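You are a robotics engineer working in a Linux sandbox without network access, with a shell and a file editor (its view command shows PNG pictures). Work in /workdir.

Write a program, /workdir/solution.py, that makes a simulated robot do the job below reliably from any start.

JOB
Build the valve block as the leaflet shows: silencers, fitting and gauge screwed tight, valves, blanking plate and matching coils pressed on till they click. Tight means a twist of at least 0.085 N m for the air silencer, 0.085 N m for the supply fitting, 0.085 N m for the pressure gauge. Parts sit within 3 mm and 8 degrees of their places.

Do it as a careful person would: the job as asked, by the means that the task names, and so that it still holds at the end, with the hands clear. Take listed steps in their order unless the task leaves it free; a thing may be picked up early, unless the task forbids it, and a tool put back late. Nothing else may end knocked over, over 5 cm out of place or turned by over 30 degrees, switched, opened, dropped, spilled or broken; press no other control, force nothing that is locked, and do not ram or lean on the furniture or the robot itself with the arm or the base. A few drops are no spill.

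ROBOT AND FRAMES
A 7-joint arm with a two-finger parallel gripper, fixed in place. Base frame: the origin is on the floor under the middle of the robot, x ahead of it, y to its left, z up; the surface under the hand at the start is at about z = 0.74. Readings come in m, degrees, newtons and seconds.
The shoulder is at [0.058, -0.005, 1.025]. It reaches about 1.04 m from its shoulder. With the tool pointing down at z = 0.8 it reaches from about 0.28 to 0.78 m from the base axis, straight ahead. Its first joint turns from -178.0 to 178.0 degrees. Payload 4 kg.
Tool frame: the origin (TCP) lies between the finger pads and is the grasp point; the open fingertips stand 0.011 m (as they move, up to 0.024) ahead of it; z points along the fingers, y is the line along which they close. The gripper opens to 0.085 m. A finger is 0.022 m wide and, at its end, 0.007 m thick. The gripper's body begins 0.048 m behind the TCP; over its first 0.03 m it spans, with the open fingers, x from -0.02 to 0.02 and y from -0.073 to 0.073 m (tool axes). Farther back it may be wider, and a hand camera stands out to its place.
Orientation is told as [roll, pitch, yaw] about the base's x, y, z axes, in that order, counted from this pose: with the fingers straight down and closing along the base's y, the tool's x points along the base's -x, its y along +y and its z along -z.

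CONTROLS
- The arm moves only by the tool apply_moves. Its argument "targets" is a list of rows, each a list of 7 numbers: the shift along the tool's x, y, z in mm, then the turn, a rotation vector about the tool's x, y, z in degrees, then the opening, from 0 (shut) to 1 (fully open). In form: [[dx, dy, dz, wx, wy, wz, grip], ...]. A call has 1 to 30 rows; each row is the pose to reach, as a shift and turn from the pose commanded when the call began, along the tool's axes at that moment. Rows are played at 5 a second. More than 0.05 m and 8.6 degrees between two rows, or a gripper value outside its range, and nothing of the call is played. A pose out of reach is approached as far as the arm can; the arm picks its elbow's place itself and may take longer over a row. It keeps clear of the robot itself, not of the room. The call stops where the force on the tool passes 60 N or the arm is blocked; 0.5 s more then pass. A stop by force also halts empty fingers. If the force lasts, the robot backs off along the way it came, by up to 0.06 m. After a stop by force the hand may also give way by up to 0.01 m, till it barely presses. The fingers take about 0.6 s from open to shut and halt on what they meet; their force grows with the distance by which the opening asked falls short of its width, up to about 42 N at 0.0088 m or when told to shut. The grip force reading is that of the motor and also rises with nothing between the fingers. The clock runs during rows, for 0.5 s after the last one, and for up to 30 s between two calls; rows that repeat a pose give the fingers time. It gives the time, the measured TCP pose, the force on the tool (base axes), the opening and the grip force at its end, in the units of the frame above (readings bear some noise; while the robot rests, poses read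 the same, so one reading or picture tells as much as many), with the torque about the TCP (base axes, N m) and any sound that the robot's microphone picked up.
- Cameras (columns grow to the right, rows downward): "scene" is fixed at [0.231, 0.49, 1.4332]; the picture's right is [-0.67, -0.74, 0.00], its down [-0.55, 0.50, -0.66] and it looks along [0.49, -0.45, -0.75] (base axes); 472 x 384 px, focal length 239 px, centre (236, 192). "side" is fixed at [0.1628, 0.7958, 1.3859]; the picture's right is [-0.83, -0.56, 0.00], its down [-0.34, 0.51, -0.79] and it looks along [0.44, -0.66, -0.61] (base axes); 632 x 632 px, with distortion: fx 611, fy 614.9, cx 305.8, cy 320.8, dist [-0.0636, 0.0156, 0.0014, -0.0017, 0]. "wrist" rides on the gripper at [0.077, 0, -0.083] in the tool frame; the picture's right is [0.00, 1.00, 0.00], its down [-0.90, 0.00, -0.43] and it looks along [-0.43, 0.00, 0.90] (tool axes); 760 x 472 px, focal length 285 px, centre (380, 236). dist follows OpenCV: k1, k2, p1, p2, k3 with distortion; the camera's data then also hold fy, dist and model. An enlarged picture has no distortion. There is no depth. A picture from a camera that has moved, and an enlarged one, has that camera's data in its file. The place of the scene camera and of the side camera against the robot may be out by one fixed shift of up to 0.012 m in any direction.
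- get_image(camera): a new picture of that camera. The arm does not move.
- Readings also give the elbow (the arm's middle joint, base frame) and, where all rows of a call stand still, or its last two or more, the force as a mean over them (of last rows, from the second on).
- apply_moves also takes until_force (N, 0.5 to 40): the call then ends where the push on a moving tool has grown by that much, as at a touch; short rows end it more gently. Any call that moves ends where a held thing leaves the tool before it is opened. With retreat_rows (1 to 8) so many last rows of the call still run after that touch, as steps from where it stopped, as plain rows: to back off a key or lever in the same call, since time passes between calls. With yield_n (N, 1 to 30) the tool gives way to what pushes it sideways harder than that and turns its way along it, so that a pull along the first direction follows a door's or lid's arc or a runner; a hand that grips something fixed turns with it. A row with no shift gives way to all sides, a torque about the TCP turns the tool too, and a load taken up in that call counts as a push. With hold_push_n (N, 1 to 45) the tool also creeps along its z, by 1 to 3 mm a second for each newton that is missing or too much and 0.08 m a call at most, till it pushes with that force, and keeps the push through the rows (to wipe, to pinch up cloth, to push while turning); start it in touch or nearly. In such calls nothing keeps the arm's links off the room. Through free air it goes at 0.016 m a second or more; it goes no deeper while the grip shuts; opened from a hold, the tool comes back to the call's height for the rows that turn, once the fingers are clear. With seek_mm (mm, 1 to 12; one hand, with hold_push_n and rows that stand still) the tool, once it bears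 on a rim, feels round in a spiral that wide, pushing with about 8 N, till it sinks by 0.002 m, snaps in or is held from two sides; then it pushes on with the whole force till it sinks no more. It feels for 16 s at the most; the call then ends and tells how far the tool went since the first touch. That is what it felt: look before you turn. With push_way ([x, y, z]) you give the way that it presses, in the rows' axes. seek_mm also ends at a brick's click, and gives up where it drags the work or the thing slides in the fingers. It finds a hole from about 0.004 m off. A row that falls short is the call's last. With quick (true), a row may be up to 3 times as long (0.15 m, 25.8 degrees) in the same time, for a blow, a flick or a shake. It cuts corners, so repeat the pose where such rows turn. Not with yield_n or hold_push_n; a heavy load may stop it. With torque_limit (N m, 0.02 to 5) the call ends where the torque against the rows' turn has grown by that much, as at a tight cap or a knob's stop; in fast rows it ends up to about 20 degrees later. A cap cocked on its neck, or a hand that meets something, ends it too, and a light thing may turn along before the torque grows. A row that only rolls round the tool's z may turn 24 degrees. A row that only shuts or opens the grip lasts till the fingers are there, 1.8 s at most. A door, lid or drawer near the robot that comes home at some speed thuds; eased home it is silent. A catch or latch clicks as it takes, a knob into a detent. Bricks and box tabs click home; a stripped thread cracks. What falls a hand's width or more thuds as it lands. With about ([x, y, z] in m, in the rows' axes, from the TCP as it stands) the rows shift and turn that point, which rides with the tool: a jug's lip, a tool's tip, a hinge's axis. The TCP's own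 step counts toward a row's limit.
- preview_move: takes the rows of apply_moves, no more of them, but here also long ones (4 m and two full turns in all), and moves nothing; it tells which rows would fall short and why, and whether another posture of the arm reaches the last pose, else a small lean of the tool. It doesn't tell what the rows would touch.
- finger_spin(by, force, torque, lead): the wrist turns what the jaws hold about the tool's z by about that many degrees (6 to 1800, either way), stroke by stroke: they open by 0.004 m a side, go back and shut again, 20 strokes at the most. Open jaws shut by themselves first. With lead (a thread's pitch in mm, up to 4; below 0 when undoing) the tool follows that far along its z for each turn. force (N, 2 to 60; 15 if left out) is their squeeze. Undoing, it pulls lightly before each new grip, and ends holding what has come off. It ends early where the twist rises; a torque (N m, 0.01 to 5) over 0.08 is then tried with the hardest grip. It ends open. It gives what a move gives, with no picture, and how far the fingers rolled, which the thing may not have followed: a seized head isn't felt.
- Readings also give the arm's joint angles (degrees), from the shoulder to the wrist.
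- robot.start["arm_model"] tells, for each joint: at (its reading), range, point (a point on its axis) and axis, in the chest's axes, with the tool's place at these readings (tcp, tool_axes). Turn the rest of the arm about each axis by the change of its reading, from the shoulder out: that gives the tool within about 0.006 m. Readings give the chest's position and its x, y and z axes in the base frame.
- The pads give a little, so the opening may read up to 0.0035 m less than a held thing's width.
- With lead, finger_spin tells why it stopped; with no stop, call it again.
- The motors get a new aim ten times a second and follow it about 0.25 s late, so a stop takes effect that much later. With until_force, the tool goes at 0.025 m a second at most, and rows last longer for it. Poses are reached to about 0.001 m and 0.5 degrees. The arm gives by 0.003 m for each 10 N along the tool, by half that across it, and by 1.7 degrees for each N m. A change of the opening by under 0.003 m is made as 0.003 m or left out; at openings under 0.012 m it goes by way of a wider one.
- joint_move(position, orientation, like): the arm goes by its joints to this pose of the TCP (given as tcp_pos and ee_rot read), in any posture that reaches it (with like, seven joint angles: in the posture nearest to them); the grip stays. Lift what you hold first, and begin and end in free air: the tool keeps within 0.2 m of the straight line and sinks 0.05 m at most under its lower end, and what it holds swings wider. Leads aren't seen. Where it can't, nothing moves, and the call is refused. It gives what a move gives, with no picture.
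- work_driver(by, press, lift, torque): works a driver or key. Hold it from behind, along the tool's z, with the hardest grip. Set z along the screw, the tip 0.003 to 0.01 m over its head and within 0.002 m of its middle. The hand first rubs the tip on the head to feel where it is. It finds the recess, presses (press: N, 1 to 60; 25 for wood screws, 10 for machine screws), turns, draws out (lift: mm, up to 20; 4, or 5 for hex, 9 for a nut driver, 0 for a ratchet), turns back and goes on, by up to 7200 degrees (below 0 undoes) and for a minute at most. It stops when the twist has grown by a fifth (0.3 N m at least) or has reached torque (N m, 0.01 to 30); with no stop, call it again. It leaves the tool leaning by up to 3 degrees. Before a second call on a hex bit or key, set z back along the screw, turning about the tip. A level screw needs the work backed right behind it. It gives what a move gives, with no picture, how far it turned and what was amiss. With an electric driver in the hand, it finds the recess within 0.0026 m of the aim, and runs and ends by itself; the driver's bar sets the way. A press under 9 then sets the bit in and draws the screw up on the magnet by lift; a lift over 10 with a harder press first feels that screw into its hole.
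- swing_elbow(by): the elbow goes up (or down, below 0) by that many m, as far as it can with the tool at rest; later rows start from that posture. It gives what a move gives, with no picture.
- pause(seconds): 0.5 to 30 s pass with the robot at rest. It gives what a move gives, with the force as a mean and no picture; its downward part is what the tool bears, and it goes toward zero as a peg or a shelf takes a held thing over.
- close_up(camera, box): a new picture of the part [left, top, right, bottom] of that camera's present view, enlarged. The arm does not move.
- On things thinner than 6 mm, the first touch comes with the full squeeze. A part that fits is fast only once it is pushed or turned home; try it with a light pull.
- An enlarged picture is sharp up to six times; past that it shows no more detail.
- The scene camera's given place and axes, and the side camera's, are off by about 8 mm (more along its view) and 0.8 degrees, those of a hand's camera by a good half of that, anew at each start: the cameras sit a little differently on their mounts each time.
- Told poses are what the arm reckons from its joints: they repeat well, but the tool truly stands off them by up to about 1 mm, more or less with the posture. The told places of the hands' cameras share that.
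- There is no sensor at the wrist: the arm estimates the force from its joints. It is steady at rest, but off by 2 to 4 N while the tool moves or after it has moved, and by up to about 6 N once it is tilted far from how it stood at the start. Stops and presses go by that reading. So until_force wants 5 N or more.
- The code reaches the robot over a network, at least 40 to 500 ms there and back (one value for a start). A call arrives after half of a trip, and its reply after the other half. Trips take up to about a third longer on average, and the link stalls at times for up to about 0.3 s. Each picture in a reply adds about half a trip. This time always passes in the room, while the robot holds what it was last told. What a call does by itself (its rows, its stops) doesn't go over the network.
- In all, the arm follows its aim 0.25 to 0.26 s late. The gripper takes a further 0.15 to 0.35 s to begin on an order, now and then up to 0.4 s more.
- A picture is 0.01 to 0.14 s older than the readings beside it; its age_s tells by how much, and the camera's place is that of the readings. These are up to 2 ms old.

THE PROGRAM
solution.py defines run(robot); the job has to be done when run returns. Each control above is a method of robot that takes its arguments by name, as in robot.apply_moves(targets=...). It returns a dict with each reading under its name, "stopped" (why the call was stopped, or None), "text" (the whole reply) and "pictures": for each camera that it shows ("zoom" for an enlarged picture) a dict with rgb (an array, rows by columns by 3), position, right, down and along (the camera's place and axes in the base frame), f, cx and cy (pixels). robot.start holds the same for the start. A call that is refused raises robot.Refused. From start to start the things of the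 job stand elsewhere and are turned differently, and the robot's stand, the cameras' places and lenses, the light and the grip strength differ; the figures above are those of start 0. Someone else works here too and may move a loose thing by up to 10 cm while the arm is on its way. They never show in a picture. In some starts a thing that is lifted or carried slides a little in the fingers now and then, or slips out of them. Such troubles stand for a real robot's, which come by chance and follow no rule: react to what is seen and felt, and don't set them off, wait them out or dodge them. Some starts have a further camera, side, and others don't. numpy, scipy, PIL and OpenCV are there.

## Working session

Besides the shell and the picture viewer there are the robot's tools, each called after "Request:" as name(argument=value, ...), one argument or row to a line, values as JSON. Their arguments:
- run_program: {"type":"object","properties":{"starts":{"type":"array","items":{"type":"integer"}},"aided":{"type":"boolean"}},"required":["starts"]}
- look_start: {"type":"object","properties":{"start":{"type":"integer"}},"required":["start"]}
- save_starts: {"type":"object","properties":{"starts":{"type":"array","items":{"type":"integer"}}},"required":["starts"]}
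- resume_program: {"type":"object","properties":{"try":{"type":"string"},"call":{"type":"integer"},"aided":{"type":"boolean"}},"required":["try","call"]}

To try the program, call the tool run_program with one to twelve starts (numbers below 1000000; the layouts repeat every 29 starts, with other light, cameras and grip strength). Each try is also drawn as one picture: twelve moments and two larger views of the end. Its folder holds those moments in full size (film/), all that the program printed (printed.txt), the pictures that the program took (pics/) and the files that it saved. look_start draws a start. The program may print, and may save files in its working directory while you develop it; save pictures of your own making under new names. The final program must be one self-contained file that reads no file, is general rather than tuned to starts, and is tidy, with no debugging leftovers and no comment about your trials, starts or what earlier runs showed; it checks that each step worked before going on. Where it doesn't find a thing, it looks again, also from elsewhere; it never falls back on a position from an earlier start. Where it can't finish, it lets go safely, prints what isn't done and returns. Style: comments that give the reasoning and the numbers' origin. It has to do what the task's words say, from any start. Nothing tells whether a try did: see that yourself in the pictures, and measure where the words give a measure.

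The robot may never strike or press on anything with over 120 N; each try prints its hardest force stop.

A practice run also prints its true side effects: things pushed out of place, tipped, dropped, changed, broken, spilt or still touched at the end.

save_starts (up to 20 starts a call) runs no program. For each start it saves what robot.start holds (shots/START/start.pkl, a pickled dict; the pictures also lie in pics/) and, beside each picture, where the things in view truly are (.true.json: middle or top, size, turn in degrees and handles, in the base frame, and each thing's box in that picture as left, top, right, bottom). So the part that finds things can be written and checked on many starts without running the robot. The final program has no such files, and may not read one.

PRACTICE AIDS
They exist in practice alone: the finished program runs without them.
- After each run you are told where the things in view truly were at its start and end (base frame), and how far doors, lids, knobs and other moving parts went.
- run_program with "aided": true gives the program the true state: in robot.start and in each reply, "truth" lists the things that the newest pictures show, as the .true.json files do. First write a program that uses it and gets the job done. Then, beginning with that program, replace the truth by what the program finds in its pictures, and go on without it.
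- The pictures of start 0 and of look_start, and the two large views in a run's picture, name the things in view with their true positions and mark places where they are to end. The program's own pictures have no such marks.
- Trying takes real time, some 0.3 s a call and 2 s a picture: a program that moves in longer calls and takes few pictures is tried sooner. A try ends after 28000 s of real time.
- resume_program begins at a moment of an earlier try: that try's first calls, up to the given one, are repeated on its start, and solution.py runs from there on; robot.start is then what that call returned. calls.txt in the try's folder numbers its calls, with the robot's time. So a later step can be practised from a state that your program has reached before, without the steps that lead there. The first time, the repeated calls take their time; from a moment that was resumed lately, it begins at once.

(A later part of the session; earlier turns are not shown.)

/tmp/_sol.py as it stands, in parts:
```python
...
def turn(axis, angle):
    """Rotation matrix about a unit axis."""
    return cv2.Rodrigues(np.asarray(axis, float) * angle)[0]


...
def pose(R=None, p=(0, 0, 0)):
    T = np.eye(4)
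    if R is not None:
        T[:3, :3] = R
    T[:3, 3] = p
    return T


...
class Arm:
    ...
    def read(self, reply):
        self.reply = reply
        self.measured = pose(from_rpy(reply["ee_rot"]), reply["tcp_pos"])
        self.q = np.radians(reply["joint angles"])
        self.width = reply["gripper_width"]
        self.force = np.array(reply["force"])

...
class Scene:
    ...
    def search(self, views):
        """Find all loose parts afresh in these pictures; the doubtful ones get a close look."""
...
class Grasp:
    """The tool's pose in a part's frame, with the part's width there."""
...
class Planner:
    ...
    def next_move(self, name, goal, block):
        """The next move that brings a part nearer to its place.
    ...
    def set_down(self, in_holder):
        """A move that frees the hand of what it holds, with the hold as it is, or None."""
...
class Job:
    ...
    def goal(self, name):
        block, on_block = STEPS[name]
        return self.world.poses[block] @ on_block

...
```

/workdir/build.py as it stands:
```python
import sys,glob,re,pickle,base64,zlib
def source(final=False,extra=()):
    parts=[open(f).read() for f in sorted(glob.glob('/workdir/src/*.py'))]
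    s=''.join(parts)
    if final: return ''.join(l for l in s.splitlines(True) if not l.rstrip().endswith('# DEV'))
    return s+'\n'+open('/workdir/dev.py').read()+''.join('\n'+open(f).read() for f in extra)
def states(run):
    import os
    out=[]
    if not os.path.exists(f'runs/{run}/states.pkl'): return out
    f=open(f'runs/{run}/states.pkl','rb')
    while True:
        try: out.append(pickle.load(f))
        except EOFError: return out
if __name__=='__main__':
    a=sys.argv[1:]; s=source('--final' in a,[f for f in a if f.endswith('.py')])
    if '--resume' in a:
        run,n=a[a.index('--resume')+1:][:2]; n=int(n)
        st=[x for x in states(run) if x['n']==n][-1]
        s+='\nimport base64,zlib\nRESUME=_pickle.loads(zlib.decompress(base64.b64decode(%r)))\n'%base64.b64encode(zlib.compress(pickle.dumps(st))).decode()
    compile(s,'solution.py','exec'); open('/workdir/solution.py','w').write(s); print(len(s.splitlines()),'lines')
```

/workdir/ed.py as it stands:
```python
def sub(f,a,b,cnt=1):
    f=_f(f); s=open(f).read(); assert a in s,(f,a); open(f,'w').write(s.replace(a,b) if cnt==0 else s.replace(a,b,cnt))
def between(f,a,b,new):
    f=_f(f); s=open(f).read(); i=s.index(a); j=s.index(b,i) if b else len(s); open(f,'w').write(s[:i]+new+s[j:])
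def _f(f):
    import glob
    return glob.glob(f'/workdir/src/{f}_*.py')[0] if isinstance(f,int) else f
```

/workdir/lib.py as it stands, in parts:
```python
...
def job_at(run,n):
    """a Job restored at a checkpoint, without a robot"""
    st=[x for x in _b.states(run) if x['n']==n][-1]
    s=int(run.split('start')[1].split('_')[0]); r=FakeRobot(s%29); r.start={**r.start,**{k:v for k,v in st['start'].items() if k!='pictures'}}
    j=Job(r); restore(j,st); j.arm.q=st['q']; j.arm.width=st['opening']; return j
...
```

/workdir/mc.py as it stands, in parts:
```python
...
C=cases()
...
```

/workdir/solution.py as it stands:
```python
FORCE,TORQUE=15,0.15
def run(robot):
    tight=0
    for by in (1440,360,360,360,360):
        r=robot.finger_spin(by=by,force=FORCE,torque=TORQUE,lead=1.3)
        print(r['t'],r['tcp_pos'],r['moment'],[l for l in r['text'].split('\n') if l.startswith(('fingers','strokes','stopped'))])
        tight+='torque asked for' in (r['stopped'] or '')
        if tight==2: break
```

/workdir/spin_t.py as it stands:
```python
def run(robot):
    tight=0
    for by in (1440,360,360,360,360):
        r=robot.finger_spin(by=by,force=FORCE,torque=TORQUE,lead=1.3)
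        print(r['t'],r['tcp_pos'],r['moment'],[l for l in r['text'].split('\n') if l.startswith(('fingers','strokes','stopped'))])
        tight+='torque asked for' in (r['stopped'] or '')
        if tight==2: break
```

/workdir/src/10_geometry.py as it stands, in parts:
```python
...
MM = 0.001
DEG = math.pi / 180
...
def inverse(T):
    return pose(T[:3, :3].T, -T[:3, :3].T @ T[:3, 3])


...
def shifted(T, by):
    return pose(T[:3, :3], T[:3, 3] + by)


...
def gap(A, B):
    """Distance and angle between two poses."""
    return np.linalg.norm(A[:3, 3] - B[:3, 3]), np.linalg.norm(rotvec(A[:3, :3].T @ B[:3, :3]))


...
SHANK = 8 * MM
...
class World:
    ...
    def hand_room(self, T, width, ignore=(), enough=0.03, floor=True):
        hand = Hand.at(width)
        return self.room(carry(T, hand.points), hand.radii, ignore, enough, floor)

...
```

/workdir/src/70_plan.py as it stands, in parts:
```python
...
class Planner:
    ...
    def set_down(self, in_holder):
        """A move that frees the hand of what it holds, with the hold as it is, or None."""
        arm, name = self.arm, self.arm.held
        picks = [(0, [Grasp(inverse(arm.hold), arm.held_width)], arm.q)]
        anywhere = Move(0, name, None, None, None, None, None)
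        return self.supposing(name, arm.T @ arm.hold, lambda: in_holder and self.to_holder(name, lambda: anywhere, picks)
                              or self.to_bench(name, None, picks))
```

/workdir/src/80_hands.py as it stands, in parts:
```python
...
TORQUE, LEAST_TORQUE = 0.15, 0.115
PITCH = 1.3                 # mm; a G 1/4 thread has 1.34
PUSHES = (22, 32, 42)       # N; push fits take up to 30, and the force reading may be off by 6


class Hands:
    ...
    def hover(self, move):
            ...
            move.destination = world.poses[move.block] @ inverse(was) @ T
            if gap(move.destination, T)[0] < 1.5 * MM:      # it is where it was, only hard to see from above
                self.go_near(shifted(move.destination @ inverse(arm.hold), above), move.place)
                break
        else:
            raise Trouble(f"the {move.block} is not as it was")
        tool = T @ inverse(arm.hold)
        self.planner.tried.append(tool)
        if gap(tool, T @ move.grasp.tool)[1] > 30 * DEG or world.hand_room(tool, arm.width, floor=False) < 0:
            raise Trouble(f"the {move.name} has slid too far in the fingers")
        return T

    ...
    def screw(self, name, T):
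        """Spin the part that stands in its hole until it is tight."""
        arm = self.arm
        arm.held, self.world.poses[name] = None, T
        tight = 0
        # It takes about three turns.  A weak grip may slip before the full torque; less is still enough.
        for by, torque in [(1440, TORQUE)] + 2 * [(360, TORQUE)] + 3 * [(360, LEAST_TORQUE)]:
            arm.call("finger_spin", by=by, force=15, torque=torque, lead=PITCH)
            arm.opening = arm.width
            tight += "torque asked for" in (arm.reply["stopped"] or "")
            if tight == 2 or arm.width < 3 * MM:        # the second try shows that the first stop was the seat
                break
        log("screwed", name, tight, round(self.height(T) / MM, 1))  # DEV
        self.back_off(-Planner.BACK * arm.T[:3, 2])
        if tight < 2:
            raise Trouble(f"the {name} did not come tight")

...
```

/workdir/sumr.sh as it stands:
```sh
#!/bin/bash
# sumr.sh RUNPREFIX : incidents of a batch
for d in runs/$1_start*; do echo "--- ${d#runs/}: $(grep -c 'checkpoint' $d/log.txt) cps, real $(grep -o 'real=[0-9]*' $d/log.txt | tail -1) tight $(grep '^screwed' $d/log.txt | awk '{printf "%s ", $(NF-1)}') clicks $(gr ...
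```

Request:
resume_program(
  try="022_start1018",
  call=302,
)

```text
start 1018: the program ran to its end; ended at 895 s after 3 calls; force stops 0; side effects: none; picture: runs/023_start1018/film.png
truly, at the start (base frame, m): valve manifold middle [0.648, 0.02, 0.756], turned -90.0 degrees; air silencer middle [0.668, 0.277, 0.748], turned -177.0 degrees; air silencer middle [0.718, 0.324, 0.748], turned -36.0 degrees; supply fitting middle [0.511, 0.227, 0.749], turned 165.0 degrees; pressure gauge middle [0.797, 0.332, 0.76], turned -11.0 degrees; blue valve middle [0.624, -0.16, 0.779], turned -45.0 degrees; red valve middle [0.545, -0.22, 0.773], turned -4.0 degrees; yellow valve middle [0.527, 0.126, 0.75], turned -95.0 degrees; blanking plate middle [0.503, -0.058, 0.752], turned -39.0 degrees; blue solenoid coil middle [0.524, -0.418, 0.753], turned -148.0 degrees; red solenoid coil middle [0.738, -0.3, 0.753], turned -89.0 degrees; yellow solenoid coil middle [0.561, 0.04, 0.753], turned 96.0 degrees; fitting holder middle [0.593, 0.26, 0.747], turned -90.0 degrees; valve block leaflet middle [0.819, 0.018, 0.873], turned -88.0 degrees; valve holder middle [0.631, -0.243, 0.747], turned -89.0 degrees
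truly, at the end (base frame, m): valve manifold middle [0.64, 0.027, 0.756], turned -99.0 degrees; air silencer middle [0.685, 0.132, 0.785], turned -2.0 degrees; air silencer middle [0.633, 0.14, 0.785], turned 21.0 degrees; supply fitting middle [0.626, 0.091, 0.782], turned -9.0 degrees; pressure gauge middle [0.675, 0.083, 0.79], turned 102.0 degrees; blue valve middle [0.624, -0.16, 0.779], turned -45.0 degrees; red valve middle [0.545, -0.22, 0.773], turned -4.0 degrees; yellow valve middle [0.527, 0.126, 0.75], turned -95.0 degrees; blanking plate middle [0.503, -0.058, 0.752], turned -39.0 degrees; blue solenoid coil middle [0.524, -0.418, 0.753], turned -148.0 degrees; red solenoid coil middle [0.738, -0.3, 0.753], turned -89.0 degrees; yellow solenoid coil middle [0.561, 0.04, 0.753], turned 96.0 degrees; valve block leaflet middle [0.819, 0.018, 0.873], turned -88.0 degrees; fitting holder middle [0.593, 0.26, 0.747], turned -90.0 degrees; valve holder middle [0.631, -0.243, 0.747], turned -89.0 degrees
855.2 [0.6756, 0.0828, 0.8243] [-0.13, 0.05, 0.02] ['fingers rolled: 920.0', 'strokes: 6']
882.6 [0.6748, 0.0832, 0.8238] [0.0, 0.09, -0.24] ['fingers rolled: 143.0', 'strokes: 3', 'stopped: the twist at the wrist rose to the torque asked for']
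894.8 [0.6748, 0.0832, 0.8242] [0.15, -0.49, -0.3] ['fingers rolled: 2.0', 'strokes: 2', 'stopped: the twist at the wrist rose to the torque asked for']
```

```bash
cd /workdir; (echo "FORCE,TORQUE=6,0.15"; cat spin_t.py) > solution.py
```

```text
(no output)
```

Request:
resume_program(
  try="022_start1018",
  call=302,
)

```text
start 1018: the program ran to its end; ended at 892 s after 3 calls; force stops 0; side effects: none; picture: runs/024_start1018/film.png
truly, at the start (base frame, m): valve manifold middle [0.648, 0.02, 0.756], turned -90.0 degrees; air silencer middle [0.668, 0.277, 0.748], turned -177.0 degrees; air silencer middle [0.718, 0.324, 0.748], turned -36.0 degrees; supply fitting middle [0.511, 0.227, 0.749], turned 165.0 degrees; pressure gauge middle [0.797, 0.332, 0.76], turned -11.0 degrees; blue valve middle [0.624, -0.16, 0.779], turned -45.0 degrees; red valve middle [0.545, -0.22, 0.773], turned -4.0 degrees; yellow valve middle [0.527, 0.126, 0.75], turned -95.0 degrees; blanking plate middle [0.503, -0.058, 0.752], turned -39.0 degrees; blue solenoid coil middle [0.524, -0.418, 0.753], turned -148.0 degrees; red solenoid coil middle [0.738, -0.3, 0.753], turned -89.0 degrees; yellow solenoid coil middle [0.561, 0.04, 0.753], turned 96.0 degrees; fitting holder middle [0.593, 0.26, 0.747], turned -90.0 degrees; valve block leaflet middle [0.819, 0.018, 0.873], turned -88.0 degrees; valve holder middle [0.631, -0.243, 0.747], turned -89.0 degrees
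truly, at the end (base frame, m): valve manifold middle [0.65, 0.023, 0.756], turned -90.0 degrees; air silencer middle [0.678, 0.133, 0.785], turned 6.0 degrees; air silencer middle [0.626, 0.134, 0.785], turned 30.0 degrees; supply fitting middle [0.626, 0.084, 0.782], turned -1.0 degrees; pressure gauge middle [0.676, 0.083, 0.79], turned 110.0 degrees; blue valve middle [0.624, -0.16, 0.779], turned -45.0 degrees; red valve middle [0.545, -0.22, 0.773], turned -4.0 degrees; yellow valve middle [0.527, 0.126, 0.75], turned -95.0 degrees; blanking plate middle [0.503, -0.058, 0.752], turned -39.0 degrees; blue solenoid coil middle [0.524, -0.418, 0.753], turned -148.0 degrees; red solenoid coil middle [0.738, -0.3, 0.753], turned -89.0 degrees; yellow solenoid coil middle [0.561, 0.04, 0.753], turned 96.0 degrees; valve block leaflet middle [0.819, 0.018, 0.873], turned -88.0 degrees; fitting holder middle [0.593, 0.26, 0.747], turned -90.0 degrees; valve holder middle [0.631, -0.243, 0.747], turned -89.0 degrees
854.0 [0.6753, 0.083, 0.824] [0.16, 0.06, -0.19] ['fingers rolled: 920.0', 'strokes: 6']
880.6 [0.6755, 0.0828, 0.8242] [-0.08, 0.04, -0.12] ['fingers rolled: 144.0', 'strokes: 3', 'stopped: the twist at the wrist rose to the torque asked for']
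892.2 [0.6752, 0.0823, 0.8244] [-0.04, 0.0, -0.18] ['fingers rolled: 2.0', 'strokes: 2', 'stopped: the twist at the wrist rose to the torque asked for']
```

```bash
cd /workdir; python3 - <<'E'
from ed import *
sub(80,'''PITCH = 1.3                 # mm; a G 1/4 thread has 1.34
''','''PITCH = 1.3                 # mm; a G 1/4 thread has 1.34
SPIN_GRIP = 0.24            # squeeze times width, N m: the pads then slip at about 0.09 N m, before the light manifold turns along
''')
sub(80,'by=by, force=15, torque','by=by, force=SPIN_GRIP / arm.held_width, torque')
sub(80,'''        if gap(tool, T @ move.grasp.tool)[1] > 30 * DEG or world.hand_room(tool, arm.width, floor=False) < 0:
''','''        half_way = shifted(tool, SHANK / 2 * Z)     # the rest of the way goes by feel
        if gap(tool, T @ move.grasp.tool)[1] > 30 * DEG or world.hand_room(half_way, arm.width, floor=False) < 0:
''')
sub(70,'''        """A move that frees the hand of what it holds, with the hold as it is, or None."""
        arm, name = self.arm, self.arm.held
        picks = [(0, [Grasp(inverse(arm.hold), arm.held_width)], arm.q)]
''','''        """A move that frees the hand of what it holds, or None.  If the fingertips touch first, the part drops a few mm."""
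        arm, name = self.arm, self.arm.held
        picks = [(0, [Grasp(inverse(shifted(arm.hold, out * MM * Z)), arm.held_width) for out in (0, 3, 6)], arm.q)]
''')
E
python3 build.py; grep -n "def shifted" -A3 src/10_geometry.py; awk 'length>135' src/*.py | grep -v "# DEV" | cut -c1-60; grep -n "checkpoint" runs/022_start1014/log.txt | sed -n 5,9p;  grep -n "def job_at" -A16 lib.py
```

```text
2250 lines
66:def shifted(T, by):
67-    return pose(T[:3, :3], T[:3, 3] + by)
68-
69-
                if clear < 4 * MM and all(world.hand_room(sh
206:== checkpoint 154 silencer 2
248:== checkpoint 183 fitting
296:== checkpoint 218 fitting
338:== checkpoint 247 gauge
375:== checkpoint 275 gauge
70:def job_at(run,n):
71-    """a Job restored at a checkpoint, without a robot"""
72-    st=[x for x in _b.states(run) if x['n']==n][-1]
73-    s=int(run.split('start')[1].split('_')[0]); r=FakeRobot(s%29); r.start={**r.start,**{k:v for k,v in st['start'].items() if k!='pictures'}}
74-    j=Job(r); restore(j,st); j.arm.q=st['q']; j.arm.width=st['opening']; return j
75-def views_near(run,*ns):
76-    w,a,c,V=replay(run); idx={v.rec['n']:v for v in V}
77-    return [idx[min(k for k in idx if k>=n)] for n in ns]
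78-def top(w,centre=None,half=0.35,px=700,hands=(),marks=()):
79-    """plan view of the world"""
80-    c=np.array(centre if centre is not None else w.bench[:2,3])[:2]; im=np.full((px,px,3),255,np.uint8)
81-    def uv(P): P=np.asarray(P)[...,:2]-c; return np.stack([px/2-P[...,1]/half*px/2,px/2-P[...,0]/half*px/2],-1)
82-    col={'blue':(255,80,0),'red':(0,0,255),'gold':(0,190,235),'black':(40,40,40),'beige':(200,220,235),'chrome':(170,170,170),'plain':(220,220,220),'grey':(150,150,150),'white':(240,240,240)}
83-    def poly(P,k): 
84-        h=cv2.convexHull((uv(P)*16).astype(np.int32)); cv2.fillConvexPoly(im,h,k,cv2.LINE_AA,4); cv2.polylines(im,[h],True,(0,0,0),1,cv2.LINE_AA,4)
85-    poly(carry(w.bench,SHAPES['bench'].corners),col['beige'])
86-    S=[(carry(T,s.corners),s.paint) for n,T in w.poses.items() for s in w.shape(n).solids]
```

```bash
cd /workdir; cat > t30.py <<'E'
from mc import *
g=np.random.default_rng(0); ok=0; N=0
for k in range(40):
    run,n,name=C[g.integers(len(C))]; j=job_at(run,n)
    try: m=j.planner.next_move(name,j.goal(name),STEPS[name][0])
    except Trouble: continue
    a=j.arm; a.held=m.name; a.held_width=a.width=m.grasp.width; a.q=m.place; a.T=shifted(m.destination@m.grasp.tool,0.05*Z)
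    d=np.array([g.uniform(-3,3),0,g.uniform(-3,6)])*MM; ang=g.uniform(-8,8)
    a.hold=pose(turn(Y,ang*DEG),d)@inverse(m.grasp.tool); del j.world.poses[m.name]
    t=time.time(); r=[j.planner.set_down(b) for b in (True,False)]; N+=1; ok+=any(r)
    if not all(r): print(run,name,m.block,(d/MM).round(1),round(ang),[x and (x.block or 'bench') for x in r],round(time.time()-t,1),flush=True)
print(ok,N)
E
timeout 550 python3 t30.py
```

```text
016_start17 fitting fitting holder [1.9 0.  5.2] 2 ['fitting holder', None] 4.4
```

```bash
cd /workdir; sed -i 's/    if not all(r): print/    print/' t30.py; (timeout 1500 python3 t30.py > t30.txt 2>&1 &) ; sleep 150; cat t30.txt
```

```text
016_start23 silencer 1 fitting holder [-1.4  0.  -2.6] -8 ['fitting holder', 'bench'] 3.5
016_start17 fitting fitting holder [1.9 0.  5.2] 2 ['fitting holder', None] 4.2
017_start28 fitting fitting holder [0.3 0.  5.4] 5 ['fitting holder', 'bench'] 3.8
016_start19 blue coil blue valve [-3.   0.   4.7] -7 ['bench', 'bench'] 40.1
016_start20 plate manifold [-1.9  0.   4.8] 1 ['valve holder', 'bench'] 9.3
016_start19 blue coil blue valve [-1.2  0.   0.8] -8 ['bench', 'bench'] 39.1
013_start0 silencer 2 None [1.  0.  2.8] 2 ['bench', 'bench'] 1.8
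013_start14 blue valve valve holder [-0.7  0.   6. ] 8 ['valve holder', 'bench'] 1.9
015_start8 gauge fitting holder [0.9 0.  3.2] -2 ['bench', 'bench'] 21.2
016_start18 yellow valve valve holder [-2.2  0.   3.5] 0 ['valve holder', 'bench'] 2.1
```

```bash
cd /workdir; pkill -f t30.py; python3 build.py
```

```text
2250 lines
```

Request:
run_program(
  starts=[2010,2011,2012,2013,2014,2015,2016,2017,2018,2019],
)

```text
start 2010: the program ran to its end; ended at 1329 s after 611 calls; force stops 0; side effects: none; picture: runs/025_start2010/film.png
truly, at the start (base frame, m): valve manifold middle [0.476, 0.198, 0.756], turned -78.0 degrees; air silencer middle [0.623, 0.322, 0.748], turned 155.0 degrees; air silencer middle [0.424, 0.382, 0.748], turned 54.0 degrees; supply fitting middle [0.586, 0.221, 0.749], turned -118.0 degrees; pressure gauge middle [0.592, 0.511, 0.755], turned 91.0 degrees; blue valve middle [0.484, 0.006, 0.75], turned -6.0 degrees; red valve middle [0.437, -0.121, 0.75], turned 167.0 degrees; yellow valve middle [0.607, 0.069, 0.75], turned -132.0 degrees; blanking plate middle [0.499, -0.137, 0.752], turned -2.0 degrees; blue solenoid coil middle [0.551, -0.243, 0.753], turned 77.0 degrees; red solenoid coil middle [0.638, -0.238, 0.753], turned 18.0 degrees; yellow solenoid coil middle [0.391, -0.021, 0.753], turned 0.0 degrees; valve holder middle [0.578, -0.095, 0.747], turned -90.0 degrees; valve block leaflet middle [0.776, 0.179, 0.873], turned -90.0 degrees
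truly, at the end (base frame, m): valve manifold middle [0.476, 0.198, 0.756], turned -78.0 degrees; air silencer middle [0.429, 0.3, 0.785], turned -133.0 degrees; air silencer middle [0.48, 0.311, 0.785], turned -167.0 degrees; supply fitting middle [0.439, 0.251, 0.782], turned 42.0 degrees; pressure gauge middle [0.488, 0.262, 0.79], turned -26.0 degrees; blue valve middle [0.475, 0.211, 0.796], turned -78.0 degrees; red valve middle [0.483, 0.172, 0.796], turned -78.0 degrees; yellow valve middle [0.492, 0.133, 0.796], turned -78.0 degrees; blanking plate middle [0.499, 0.094, 0.776], turned 102.0 degrees; blue solenoid coil middle [0.496, 0.216, 0.815], turned 138.0 degrees; red solenoid coil middle [0.505, 0.176, 0.815], turned 68.0 degrees; yellow solenoid coil middle [0.513, 0.137, 0.815], turned 13.0 degrees; valve holder middle [0.578, -0.096, 0.747], turned -90.0 degrees; valve block leaflet middle [0.776, 0.179, 0.873], turned -90.0 degrees
The valve block is built.

start 2011: the program ran to its end; ended at 1302 s after 611 calls; force stops 0; side effects: none; picture: runs/025_start2011/film.png
truly, at the start (base frame, m): valve manifold middle [0.734, 0.058, 0.756], turned -89.0 degrees; air silencer middle [0.632, 0.075, 0.748], turned -155.0 degrees; air silencer middle [0.587, 0.317, 0.748], turned 144.0 degrees; supply fitting middle [0.574, 0.082, 0.749], turned 91.0 degrees; pressure gauge middle [0.644, -0.018, 0.76], turned -81.0 degrees; blue valve middle [0.604, -0.323, 0.75], turned -156.0 degrees; red valve middle [0.725, -0.297, 0.757], turned -89.0 degrees; yellow valve middle [0.59, 0.184, 0.75], turned 78.0 degrees; blanking plate middle [0.872, -0.304, 0.752], turned 51.0 degrees; blue solenoid coil middle [0.576, -0.092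, 0.753], turned 34.0 degrees; red solenoid coil middle [0.595, -0.235, 0.753], turned -115.0 degrees; yellow solenoid coil middle [0.584, -0.168, 0.753], turned -151.0 degrees
truly, at the end (base frame, m): valve manifold middle [0.734, 0.058, 0.756], turned -89.0 degrees; air silencer middle [0.759, 0.168, 0.785], turned 121.0 degrees; air silencer middle [0.707, 0.168, 0.785], turned 34.0 degrees; supply fitting middle [0.708, 0.118, 0.782], turned 92.0 degrees; pressure gauge middle [0.758, 0.118, 0.79], turned -138.0 degrees; blue valve middle [0.735, 0.071, 0.797], turned -89.0 degrees; red valve middle [0.736, 0.031, 0.797], turned -89.0 degrees; yellow valve middle [0.737, -0.009, 0.797], turned -89.0 degrees; blanking plate middle [0.737, -0.049, 0.776], turned 91.0 degrees; blue solenoid coil middle [0.757, 0.071, 0.815], turned 59.0 degrees; red solenoid coil middle [0.758, 0.031, 0.815], turned -88.0 degrees; yellow solenoid coil middle [0.759, -0.009, 0.815], turned -122.0 degrees; valve holder middle [0.727, -0.195, 0.747], turned -90.0 degrees; valve block leaflet middle [0.912, 0.115, 0.873], turned -93.0 degrees
The valve block is built.

start 2012: the program ran to its end; ended at 1443 s after 585 calls; force stops 0; side effects: none; picture: runs/025_start2012/film.png
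truly, at the start (base frame, m): valve manifold middle [0.655, 0.21, 0.756], turned -89.0 degrees; air silencer middle [0.506, 0.377, 0.748], turned 12.0 degrees; air silencer middle [0.723, 0.527, 0.748], turned 173.0 degrees; supply fitting middle [0.607, 0.391, 0.749], turned 157.0 degrees; pressure gauge middle [0.512, 0.278, 0.76], turned 10.0 degrees; blue valve middle [0.56, 0.09, 0.75], turned -171.0 degrees; red valve middle [0.489, -0.195, 0.75], turned 92.0 degrees; yellow valve middle [0.712, -0.054, 0.773], turned 162.0 degrees; blanking plate middle [0.465, 0.101, 0.752], turned 65.0 degrees; blue solenoid coil middle [0.714, -0.133, 0.753], turned -159.0 degrees; red solenoid coil middle [0.477, -0.107, 0.753], turned 31.0 degrees; yellow solenoid coil middle [0.519, 0.186, 0.753], turned -50.0 degrees; valve holder middle [0.628, -0.045, 0.747], turned -90.0 degrees; red module box middle [0.443, -0.485, 0.753], turned -88.0 degrees; blue module box middle [0.343, -0.485, 0.753], turned -92.0 degrees
truly, at the end (base frame, m): valve manifold middle [0.654, 0.211, 0.756], turned -92.0 degrees; air silencer middle [0.684, 0.32, 0.785], turned 123.0 degrees; air silencer middle [0.632, 0.322, 0.785], turned 121.0 degrees; supply fitting middle [0.631, 0.272, 0.782], turned 30.0 degrees; pressure gauge middle [0.681, 0.27, 0.79], turned 171.0 degrees; blue valve middle [0.656, 0.224, 0.796], turned -92.0 degrees; red valve middle [0.655, 0.184, 0.796], turned -92.0 degrees; yellow valve middle [0.653, 0.144, 0.796], turned -92.0 degrees; blanking plate middle [0.652, 0.104, 0.776], turned 88.0 degrees; blue solenoid coil middle [0.678, 0.223, 0.815], turned -108.0 degrees; red solenoid coil middle [0.677, 0.183, 0.815], turned 59.0 degrees; yellow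 solenoid coil middle [0.675, 0.143, 0.815], turned -76.0 degrees; valve holder middle [0.628, -0.045, 0.747], turned -90.0 degrees; valve block leaflet middle [0.818, 0.224, 0.873], turned -90.0 degrees; fitting holder middle [0.606, 0.466, 0.747], turned -94.0 degrees
The valve block is built.

start 2013: the program ran to its end; ended at 1524 s after 589 calls; force stops 0; side effects: none; picture: runs/025_start2013/film.png
truly, at the start (base frame, m): valve manifold middle [0.592, 0.34, 0.756], turned -91.0 degrees; air silencer middle [0.523, 0.667, 0.748], turned 162.0 degrees; air silencer middle [0.473, 0.681, 0.748], turned -7.0 degrees; supply fitting middle [0.434, 0.544, 0.749], turned -77.0 degrees; pressure gauge middle [0.485, 0.398, 0.76], turned 9.0 degrees; blue valve middle [0.42, 0.312, 0.75], turned -175.0 degrees; red valve middle [0.723, -0.066, 0.75], turned 74.0 degrees; yellow valve middle [0.659, 0.031, 0.755], turned -12.0 degrees; blanking plate middle [0.498, 0.14, 0.752], turned -176.0 degrees; blue solenoid coil middle [0.642, -0.12, 0.753], turned 69.0 degrees; red solenoid coil middle [0.496, -0.001, 0.753], turned -88.0 degrees; yellow solenoid coil middle [0.409, -0.028, 0.753], turned -52.0 degrees; valve holder middle [0.6, 0.047, 0.747], turned -99.0 degrees; valve block leaflet middle [0.774, 0.344, 0.873], turned -90.0 degrees
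truly, at the end (base frame, m): valve manifold middle [0.584, 0.344, 0.756], turned -98.0 degrees; air silencer middle [0.576, 0.456, 0.785], turned 143.0 degrees; air silencer middle [0.628, 0.448, 0.785], turned 54.0 degrees; supply fitting middle [0.569, 0.407, 0.782], turned 142.0 degrees; pressure gauge middle [0.618, 0.399, 0.79], turned -142.0 degrees; blue valve middle [0.588, 0.356, 0.796], turned -98.0 degrees; red valve middle [0.582, 0.317, 0.796], turned -98.0 degrees; yellow valve middle [0.576, 0.277, 0.796], turned -98.0 degrees; blanking plate middle [0.57, 0.238, 0.776], turned -99.0 degrees; blue solenoid coil middle [0.61, 0.353, 0.815], turned 96.0 degrees; red solenoid coil middle [0.604, 0.313, 0.815], turned -41.0 degrees; yellow solenoid coil middle [0.598, 0.274, 0.815], turned 0.0 degrees; valve holder middle [0.6, 0.045, 0.747], turned -99.0 degrees; valve block leaflet middle [0.774, 0.344, 0.873], turned -90.0 degrees
The valve block is built.

start 2014: the program ran to its end; ended at 1577 s after 662 calls; force stops 0; side effects: none; picture: runs/025_start2014/film.png
truly, at the start (base frame, m): valve manifold middle [0.647, 0.148, 0.756], turned -92.0 degrees; air silencer middle [0.48, 0.305, 0.748], turned 34.0 degrees; air silencer middle [0.686, 0.361, 0.748], turned 162.0 degrees; supply fitting middle [0.509, 0.145, 0.749], turned -44.0 degrees; pressure gauge middle [0.743, 0.489, 0.76], turned 57.0 degrees; blue valve middle [0.505, -0.119, 0.75], turned 168.0 degrees; red valve middle [0.531, -0.246, 0.75], turned -105.0 degrees; yellow valve middle [0.556, 0.121, 0.75], turned -27.0 degrees; blanking plate middle [0.469, 0.063, 0.752], turned 147.0 degrees; blue solenoid coil middle [0.558, 0.22, 0.753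], turned 179.0 degrees; red solenoid coil middle [0.527, 0.016, 0.753], turned -175.0 degrees; yellow solenoid coil middle [0.46, -0.024, 0.753], turned -125.0 degrees; valve holder middle [0.628, -0.095, 0.747], turned -90.0 degrees; red module box middle [0.443, -0.535, 0.753], turned -88.0 degrees; blue module box middle [0.343, -0.535, 0.753], turned -92.0 degrees
truly, at the end (base frame, m): valve manifold middle [0.647, 0.148, 0.756], turned -92.0 degrees; air silencer middle [0.678, 0.257, 0.785], turned 118.0 degrees; air silencer middle [0.626, 0.259, 0.785], turned 27.0 degrees; supply fitting middle [0.625, 0.209, 0.782], turned 149.0 degrees; pressure gauge middle [0.674, 0.207, 0.79], turned 124.0 degrees; blue valve middle [0.649, 0.161, 0.797], turned -92.0 degrees; red valve middle [0.648, 0.121, 0.797], turned -92.0 degrees; yellow valve middle [0.646, 0.081, 0.797], turned -92.0 degrees; blanking plate middle [0.645, 0.041, 0.776], turned 88.0 degrees; blue solenoid coil middle [0.671, 0.161, 0.815], turned 152.0 degrees; red solenoid coil middle [0.67, 0.121, 0.815], turned 130.0 degrees; yellow solenoid coil middle [0.668, 0.081, 0.815], turned -122.0 degrees; valve block leaflet middle [0.817, 0.17, 0.873], turned -90.0 degrees; valve holder middle [0.629, -0.095, 0.747], turned -90.0 degrees; fitting holder middle [0.593, 0.41, 0.747], turned -90.0 degrees
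The valve block is built.

start 2015: the program ran to its end; ended at 1546 s after 655 calls; force stops 0; side effects: none; picture: runs/025_start2015/film.png
truly, at the start (base frame, m): valve manifold middle [0.586, 0.02, 0.756], turned -90.0 degrees; air silencer middle [0.47, 0.154, 0.748], turned 146.0 degrees; air silencer middle [0.423, 0.273, 0.748], turned 148.0 degrees; supply fitting middle [0.392, -0.001, 0.749], turned 96.0 degrees; pressure gauge middle [0.67, 0.31, 0.76], turned 161.0 degrees; blue valve middle [0.469, -0.41, 0.75], turned 119.0 degrees; red valve middle [0.69, -0.359, 0.75], turned 176.0 degrees; yellow valve middle [0.49, -0.179, 0.75], turned 134.0 degrees; blanking plate middle [0.463, 0.035, 0.752], turned -45.0 degrees; blue solenoid coil middle [0.428, -0.089, 0.753], turned -62.0 degrees; red solenoid coil middle [0.445, -0.324, 0.753], turned -32.0 degrees; yellow solenoid coil middle [0.494, -0.314, 0.753], turned -110.0 degrees; fitting holder middle [0.543, 0.26, 0.747], turned -90.0 degrees; valve block leaflet middle [0.761, 0.048, 0.873], turned -88.0 degrees
truly, at the end (base frame, m): valve manifold middle [0.587, 0.02, 0.756], turned -90.0 degrees; air silencer middle [0.614, 0.13, 0.785], turned 35.0 degrees; air silencer middle [0.562, 0.13, 0.785], turned 34.0 degrees; supply fitting middle [0.562, 0.08, 0.782], turned 120.0 degrees; pressure gauge middle [0.612, 0.08, 0.79], turned -57.0 degrees; blue valve middle [0.588, 0.033, 0.796], turned -90.0 degrees; red valve middle [0.589, -0.007, 0.796], turned -90.0 degrees; yellow valve middle [0.589, -0.047, 0.796], turned -90.0 degrees; blanking plate middle [0.588, -0.087, 0.776], turned -90.0 degrees; blue solenoid coil middle [0.61, 0.033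, 0.815], turned -60.0 degrees; red solenoid coil middle [0.611, -0.007, 0.815], turned -2.0 degrees; yellow solenoid coil middle [0.611, -0.047, 0.815], turned -78.0 degrees; valve block leaflet middle [0.761, 0.048, 0.873], turned -88.0 degrees; valve holder middle [0.578, -0.245, 0.747], turned -90.0 degrees
The valve block is built.

start 2016: the program ran to its end; ended at 1348 s after 585 calls; force stops 0; side effects: none; picture: runs/025_start2016/film.png
truly, at the start (base frame, m): valve manifold middle [0.595, 0.203, 0.756], turned -92.0 degrees; air silencer middle [0.51, 0.286, 0.748], turned 18.0 degrees; air silencer middle [0.443, 0.179, 0.748], turned -28.0 degrees; supply fitting middle [0.473, 0.07, 0.749], turned 110.0 degrees; pressure gauge middle [0.552, 0.554, 0.76], turned 31.0 degrees; blue valve middle [0.773, -0.155, 0.75], turned -5.0 degrees; red valve middle [0.455, -0.087, 0.75], turned -84.0 degrees; yellow valve middle [0.467, -0.245, 0.75], turned -42.0 degrees; blanking plate middle [0.418, 0.082, 0.752], turned -6.0 degrees; blue solenoid coil middle [0.679, -0.15, 0.753], turned -2.0 degrees; red solenoid coil middle [0.573, -0.253, 0.753], turned 25.0 degrees; yellow solenoid coil middle [0.472, 0.009, 0.753], turned 70.0 degrees; fitting holder middle [0.543, 0.41, 0.747], turned -90.0 degrees
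truly, at the end (base frame, m): valve manifold middle [0.594, 0.203, 0.756], turned -93.0 degrees; air silencer middle [0.628, 0.311, 0.785], turned 60.0 degrees; air silencer middle [0.576, 0.314, 0.785], turned 152.0 degrees; supply fitting middle [0.573, 0.264, 0.782], turned 147.0 degrees; pressure gauge middle [0.623, 0.261, 0.79], turned -123.0 degrees; blue valve middle [0.596, 0.215, 0.797], turned -93.0 degrees; red valve middle [0.594, 0.175, 0.796], turned -93.0 degrees; yellow valve middle [0.592, 0.136, 0.796], turned -93.0 degrees; blanking plate middle [0.589, 0.096, 0.776], turned -94.0 degrees; blue solenoid coil middle [0.618, 0.214, 0.815], turned -3.0 degrees; red solenoid coil middle [0.616, 0.174, 0.815], turned 27.0 degrees; yellow solenoid coil middle [0.614, 0.134, 0.815], turned 53.0 degrees; valve block leaflet middle [0.767, 0.155, 0.873], turned -90.0 degrees; fitting holder middle [0.543, 0.41, 0.747], turned -90.0 degrees; valve holder middle [0.578, -0.096, 0.747], turned -90.0 degrees
The valve block is built.

start 2017: the program ran to its end; ended at 1264 s after 526 calls; force stops 0; side effects: none; picture: runs/025_start2017/film.png
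truly, at the start (base frame, m): valve manifold middle [0.699, 0.179, 0.756], turned -87.0 degrees; air silencer middle [0.617, 0.523, 0.748], turned -57.0 degrees; air silencer middle [0.606, 0.16, 0.748], turned 147.0 degrees; supply fitting middle [0.545, 0.163, 0.749], turned 152.0 degrees; pressure gauge middle [0.538, 0.292, 0.76], turned 13.0 degrees; blue valve middle [0.846, -0.174, 0.75], turned -168.0 degrees; red valve middle [0.636, -0.181, 0.779], turned 30.0 degrees; yellow valve middle [0.661, -0.025, 0.779], turned -86.0 degrees; blanking plate middle [0.571, -0.005, 0.752], turned -160.0 degrees; blue solenoid coil middle [0.51, -0.093, 0.753], turned -53.0 degrees; red solenoid coil middle [0.657, -0.285, 0.753], turned 9.0 degrees; yellow solenoid coil middle [0.601, 0.067, 0.753], turned -156.0 degrees; valve holder middle [0.666, -0.094, 0.747], turned -86.0 degrees
truly, at the end (base frame, m): valve manifold middle [0.7, 0.18, 0.756], turned -87.0 degrees; air silencer middle [0.722, 0.291, 0.785], turned 96.0 degrees; air silencer middle [0.67, 0.288, 0.785], turned -174.0 degrees; supply fitting middle [0.673, 0.238, 0.782], turned 123.0 degrees; pressure gauge middle [0.723, 0.241, 0.79], turned 165.0 degrees; blue valve middle [0.702, 0.193, 0.796], turned -87.0 degrees; red valve middle [0.704, 0.153, 0.796], turned -87.0 degrees; yellow valve middle [0.706, 0.113, 0.796], turned -87.0 degrees; blanking plate middle [0.707, 0.073, 0.776], turned -87.0 degrees; blue solenoid coil middle [0.724, 0.194, 0.815], turned -52.0 degrees; red solenoid coil middle [0.726, 0.154, 0.815], turned 65.0 degrees; yellow solenoid coil middle [0.728, 0.114, 0.815], turned -163.0 degrees; valve block leaflet middle [0.867, 0.17, 0.873], turned -90.0 degrees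; valve holder middle [0.666, -0.094, 0.747], turned -86.0 degrees; fitting holder middle [0.643, 0.41, 0.747], turned -90.0 degrees
The valve block is built.

start 2018: the program ran to its end; ended at 1393 s after 606 calls; force stops 0; side effects: none; picture: runs/025_start2018/film.png
truly, at the start (base frame, m): valve manifold middle [0.557, 0.225, 0.756], turned -45.0 degrees; air silencer middle [0.447, 0.501, 0.748], turned 162.0 degrees; air silencer middle [0.304, 0.249, 0.748], turned 80.0 degrees; supply fitting middle [0.412, 0.527, 0.749], turned 34.0 degrees; pressure gauge middle [0.409, 0.211, 0.76], turned -9.0 degrees; blue valve middle [0.43, 0.107, 0.75], turned -168.0 degrees; red valve middle [0.729, -0.077, 0.752], turned -130.0 degrees; yellow valve middle [0.557, 0.032, 0.75], turned 24.0 degrees; blanking plate middle [0.935, -0.021, 0.752], turned 106.0 degrees; blue solenoid coil middle [0.763, -0.171, 0.753], turned -57.0 degrees; red solenoid coil middle [0.655, -0.042, 0.753], turned 119.0 degrees; yellow solenoid coil middle [0.475, -0.009, 0.753], turned -89.0 degrees; fitting holder middle [0.342, 0.356, 0.747], turned -45.0 degrees
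truly, at the end (base frame, m): valve manifold middle [0.557, 0.225, 0.756], turned -45.0 degrees; air silencer middle [0.462, 0.285, 0.785], turned 16.0 degrees; air silencer middle [0.498, 0.322, 0.785], turned -102.0 degrees; supply fitting middle [0.497, 0.25, 0.782], turned -134.0 degrees; pressure gauge middle [0.533, 0.285, 0.79], turned 107.0 degrees; blue valve middle [0.549, 0.236, 0.796], turned -45.0 degrees; red valve middle [0.578, 0.207, 0.796], turned -45.0 degrees; yellow valve middle [0.606, 0.179, 0.796], turned -45.0 degrees; blanking plate middle [0.634, 0.151, 0.776], turned 135.0 degrees; blue solenoid coil middle [0.565, 0.251, 0.815], turned -73.0 degrees; red solenoid coil middle [0.593, 0.223, 0.815], turned 132.0 degrees; yellow solenoid coil middle [0.622, 0.195, 0.815], turned -77.0 degrees; fitting holder middle [0.342, 0.355, 0.747], turned -46.0 degrees; valve block leaflet middle [0.71, 0.317, 0.873], turned -45.0 degrees; valve holder middle [0.723, 0.023, 0.747], turned -45.0 degrees
The valve block is built.

start 2019: the program ran to its end; ended at 1303 s after 580 calls; force stops 0; side effects: none; picture: runs/025_start2019/film.png
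truly, at the start (base frame, m): valve manifold middle [0.694, 0.084, 0.756], turned -91.0 degrees; air silencer middle [0.685, 0.451, 0.748], turned 72.0 degrees; air silencer middle [0.731, 0.279, 0.748], turned 93.0 degrees; supply fitting middle [0.552, 0.259, 0.749], turned 159.0 degrees; pressure gauge middle [0.529, 0.072, 0.76], turned -120.0 degrees; blue valve middle [0.532, -0.036, 0.75], turned -100.0 degrees; red valve middle [0.557, -0.222, 0.75], turned 126.0 degrees; yellow valve middle [0.716, -0.352, 0.75], turned 79.0 degrees; blanking plate middle [0.681, -0.149, 0.759], turned -93.0 degrees; blue solenoid coil middle [0.568, 0.151, 0.753], turned 94.0 degrees; red solenoid coil middle [0.513, -0.113, 0.753], turned -35.0 degrees; yellow solenoid coil middle [0.577, -0.119, 0.753], turned -171.0 degrees; valve holder middle [0.68, -0.172, 0.747], turned -93.0 degrees
truly, at the end (base frame, m): valve manifold middle [0.689, 0.085, 0.756], turned -95.0 degrees; air silencer middle [0.726, 0.193, 0.785], turned 118.0 degrees; air silencer middle [0.674, 0.197, 0.785], turned 26.0 degrees; supply fitting middle [0.67, 0.147, 0.782], turned 25.0 degrees; pressure gauge middle [0.72, 0.143, 0.79], turned -161.0 degrees; blue valve middle [0.692, 0.098, 0.797], turned -95.0 degrees; red valve middle [0.689, 0.058, 0.796], turned -95.0 degrees; yellow valve middle [0.686, 0.018, 0.797], turned -95.0 degrees; blanking plate middle [0.682, -0.022, 0.776], turned -95.0 degrees; blue solenoid coil middle [0.714, 0.096, 0.815], turned 85.0 degrees; red solenoid coil middle [0.711, 0.056, 0.815], turned -37.0 degrees; yellow solenoid coil middle [0.708, 0.017, 0.815], turned -170.0 degrees; valve holder middle [0.68, -0.17, 0.747], turned -93.0 degrees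; valve block leaflet middle [0.863, 0.118, 0.873], turned -90.0 degrees; fitting holder middle [0.643, 0.31, 0.747], turned -90.0 degrees
The valve block is built.
```

```bash
cd /workdir; ./sumr.sh 025; for s in 2013 2012 2019; do echo == $s; grep -A14 "^screwed gauge" runs/025_start$s/log.txt | grep "block found man" | head -1; grep -B3 "^screwed gauge" runs/025_start$s/log.txt | grep finger_spin | sed 's/.*F=//; s/ q=\[[^]]*\]//' | cut -c1-150; done
```

```text
--- 025_start2010: 22 cps, real real=1179 tight 2 2 2 2  clicks 7

--- 025_start2011: 22 cps, real real=1141 tight 2 2 2 2  clicks 7
179:TROUBLE the silencer 2 is not as it was;492:felt 6.1 [-2.3 -1. ];
--- 025_start2012: 21 cps, real real=1236 tight 2 2 2 2  clicks 7
377:felt 1.6 [-0.6 -1.4];669:TROUBLE the blue coil is not as it was;
--- 025_start2013: 21 cps, real real=1223 tight 2 2 2 2  clicks 7
100:felt 1.0 [ 1.6 -4.5];610:felt 0.1 [1.6 1.1];
--- 025_start2014: 25 cps, real real=1378 tight 2 2 2 2  clicks 7
297:TROUBLE the fitting slipped out of the fingers;489:felt 7.3 [-0.7 -0.6];636:felt -0.5 [1.7 3.1];771:TROUBLE the red coil slipped out of the fingers;
--- 025_start2015: 24 cps, real real=1305 tight 2 2 2 2  clicks 6
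260:felt 1.8 [0.7 3.1];662:TROUBLE the yellow valve slipped out of the fingers;698:hold yellow valve SLID 0.66 1.0 0.9 [ 1.6 -0.4  0. ] [-3.4 -0.3  4.7] [-0.  -0.3 -0. ];
--- 025_start2016: 20 cps, real real=1197 tight 2 2 2 2  clicks 7
629:felt 7.3 [ 2.9 -0.4];
--- 025_start2017: 18 cps, real real=1151 tight 2 2 2 2  clicks 7

--- 025_start2018: 21 cps, real real=1237 tight 2 2 2 2  clicks 7
200:felt 2.4 [ 3.6 -2.1];
--- 025_start2019: 21 cps, real real=1166 tight 2 2 2 2  clicks 7
446:felt -0.9 [-1.9  5.6];
== 2013
block found manifold [0.12, 0.98, 0.49, 0.17] 0.81 8.4 7.1
[1.3, -1.7, -0.5] w=58.1 gf=0.1  fingers rolled: 880.0 | strokes: 6
[2.2, -0.6, -1.2] w=58.1 gf=0.0  fingers rolled: 194.0 | strokes: 4 | stopped: the twist at the wrist rose to the torque asked for
[0.2, -0.6, -1.3] w=58.1 gf=0.1  fingers rolled: 2.0 | strokes: 2 | stopped: the twist at the wrist rose to the torque asked for
== 2012
block found manifold [0.99, 0.99, 0.51, 0.21] 0.78 2.5 2.3
[-0.1, -0.1, 0.0] w=58.3 gf=0.1  fingers rolled: 830.0 | strokes: 6
[-0.7, 0.2, 0.3] w=59.2 gf=0.0  fingers rolled: 226.0 | strokes: 4 | stopped: the twist at the wrist rose to the torque asked for
[-1.1, 0.9, 1.2] w=58.3 gf=0.0  fingers rolled: 2.0 | strokes: 2 | stopped: the twist at the wrist rose to the torque asked for
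== 2019
block found manifold [0.97, 0.97, 0.48, 0.15] 0.79 4.0 4.1
[-0.2, 1.2, 2.6] w=58.5 gf=0.0  fingers rolled: 940.0 | strokes: 6
[2.3, 1.0, 0.2] w=58.5 gf=0.0  fingers rolled: 120.0 | strokes: 3 | stopped: the twist at the wrist rose to the torque asked for
[1.0, 0.5, 0.1] w=58.5 gf=0.1  fingers rolled: 2.0 | strokes: 2 | stopped: the twist at the wrist rose to the torque asked for
```

```bash
cd /workdir; grep -B5 "^screwed gauge" runs/025_start2013/log.txt | cut -c1-120; N=$(grep -B5 "^screwed gauge" runs/025_start2013/log.txt | grep -o "#[0-9]* t=[0-9.]* apply" | tail -1); echo $N;  (echo "FORCE,TORQUE=6,0.115"; cat spin_t.py) > solution.py
python3 - <<'E'
import glob,re
for f in sorted(glob.glob('/workdir/runs/02[1-5]_start*/log.txt')):
    L=open(f).read().split('\n')
    for i,l in enumerate(L):
        if l.startswith('screwed gauge'):
            sp=[re.search(r'rolled: ([\d.]+) \| strokes: (\d+)',m).groups() for m in L[i-5:i] if 'finger_spin' in m]
            a=[m.split()[-1] for m in L[i:i+14] if m.startswith('block found manifold')][:1]
            print(f.split('/')[-2][2:],a,' '.join(f'{float(x):.0f}/{y}' for x,y in sp),end=' ; ')
E
```

```text
  #305 t=888.1 apply_moves 1 {'until_force': 7} p=[0.6191, 0.3994, 0.8263] r=[0.1, 0.1, -151.5] F=[2.5, -4.4, 1.4] w=39.
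lowered gauge manifold 3.7
  #306 t=951.4 finger_spin  {'by': 1440, 'force': 6.045340050377834, 'torque': 0.15, 'lead': 1.3} p=[0.6186, 0.4002, 0.8
  #307 t=987.6 finger_spin  {'by': 360, 'force': 6.045340050377834, 'torque': 0.15, 'lead': 1.3} p=[0.6185, 0.3995, 0.82
  #308 t=1000.4 finger_spin  {'by': 360, 'force': 6.045340050377834, 'torque': 0.15, 'lead': 1.3} p=[0.618, 0.399, 0.824
screwed gauge 2 1.6
#305 t=888.1 apply
1_start71 ['0.1'] 910/6 136/3 1/2 ; 1_start75 ['2.6'] 900/6 143/3 2/2 ; 1_start76 ['1.9'] 940/6 119/3 2/2 ; 1_start77 ['0.3'] 910/6 143/3 2/2 ; 1_start78 ['2.7'] 950/6 119/3 2/2 ; 1_start79 ['0.8'] 900/6 181/4 2/2 ; 1_start80 ['0.0'] 860/6 193/4 1/2 ; 1_start81 ['1.2'] 910/6 144/3 2/2 ; 1_start83 ['0.3'] 820/6 245/4 2/2 ; 1_start84 ['2.6'] 910/6 144/3 2/2 ; 2_start1014 ['0.1'] 840/6 219/4 2/2 ; 2_start1015 ['0.3'] 910/6 143/3 2/2 ; 2_start1016 ['0.0'] 830/6 245/4 1/2 ; 2_start1017 ['1.6'] 910/6 135/3 1/2 ; 2_start1018 ['8.6'] 920/6 143/3 2/2 ; 2_start1019 ['0.1'] 900/6 143/3 2/2 ; 2_start1020 ['0.6'] 910/6 143/3 2/2 ; 2_start1021 ['0.2'] 910/6 144/3 2/2 ; 2_start1022 ['1.6'] 840/6 219/4 2/2 ; 2_start1023 ['0.1'] 940/6 120/3 2/2 ; 5_start2010 ['0.0'] 840/6 219/4 2/2 ; 5_start2011 ['0.0'] 900/6 144/3 2/2 ; 5_start2012 ['2.3'] 830/6 226/4 2/2 ; 5_start2013 ['7.1'] 880/6 194/4 2/2 ; 5_start2014 ['0.0'] 970/6 95/3 2/2 ; 5_start2015 ['0.0'] 1030/6 32/2 2/2 ; 5_start2016 ['2.4'] 900/6 144/3 2/2 ; 5_start2017 ['0.1'] 830/6 244/4 2/2 ; 5_start2018 ['0.1'] 960/6 95/3 2/2 ; 5_start2019 ['4.1'] 940/6 120/3 2/2 ; 
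```

Request:
resume_program(
  try="025_start2013",
  call=305,
)

```text
start 2013: the program ran to its end; ended at 1001 s after 3 calls; force stops 0; side effects: none; picture: runs/026_start2013/film.png
truly, at the start (base frame, m): valve manifold middle [0.592, 0.34, 0.756], turned -91.0 degrees; air silencer middle [0.523, 0.667, 0.748], turned 162.0 degrees; air silencer middle [0.473, 0.681, 0.748], turned -7.0 degrees; supply fitting middle [0.434, 0.544, 0.749], turned -77.0 degrees; pressure gauge middle [0.485, 0.398, 0.76], turned 9.0 degrees; blue valve middle [0.42, 0.312, 0.75], turned -175.0 degrees; red valve middle [0.723, -0.066, 0.75], turned 74.0 degrees; yellow valve middle [0.659, 0.031, 0.755], turned -12.0 degrees; blanking plate middle [0.498, 0.14, 0.752], turned -176.0 degrees; blue solenoid coil middle [0.642, -0.12, 0.753], turned 69.0 degrees; red solenoid coil middle [0.496, -0.001, 0.753], turned -88.0 degrees; yellow solenoid coil middle [0.409, -0.028, 0.753], turned -52.0 degrees; valve holder middle [0.6, 0.047, 0.747], turned -99.0 degrees; valve block leaflet middle [0.774, 0.344, 0.873], turned -90.0 degrees
truly, at the end (base frame, m): valve manifold middle [0.59, 0.341, 0.756], turned -93.0 degrees; air silencer middle [0.571, 0.452, 0.785], turned 149.0 degrees; air silencer middle [0.623, 0.449, 0.785], turned 60.0 degrees; supply fitting middle [0.568, 0.402, 0.782], turned 147.0 degrees; pressure gauge middle [0.618, 0.4, 0.79], turned -136.0 degrees; blue valve middle [0.42, 0.312, 0.75], turned -175.0 degrees; red valve middle [0.723, -0.066, 0.75], turned 74.0 degrees; yellow valve middle [0.659, 0.031, 0.755], turned -12.0 degrees; blanking plate middle [0.498, 0.14, 0.752], turned -176.0 degrees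; blue solenoid coil middle [0.642, -0.12, 0.753], turned 69.0 degrees; red solenoid coil middle [0.496, -0.001, 0.753], turned -88.0 degrees; yellow solenoid coil middle [0.409, -0.028, 0.753], turned -52.0 degrees; valve block leaflet middle [0.774, 0.344, 0.873], turned -90.0 degrees; fitting holder middle [0.54, 0.555, 0.747], turned -89.0 degrees; valve holder middle [0.6, 0.047, 0.747], turned -99.0 degrees
952.7 [0.6179, 0.3994, 0.8232] [0.13, 0.16, -0.1] ['fingers rolled: 880.0', 'strokes: 6']
988.7 [0.6183, 0.3993, 0.8243] [0.22, 0.12, 0.07] ['fingers rolled: 193.0', 'strokes: 4', 'stopped: the twist at the wrist rose to the torque asked for']
1000.7 [0.6185, 0.3993, 0.8245] [-0.08, -0.11, 0.3] ['fingers rolled: 2.0', 'strokes: 2', 'stopped: the twist at the wrist rose to the torque asked for']
```

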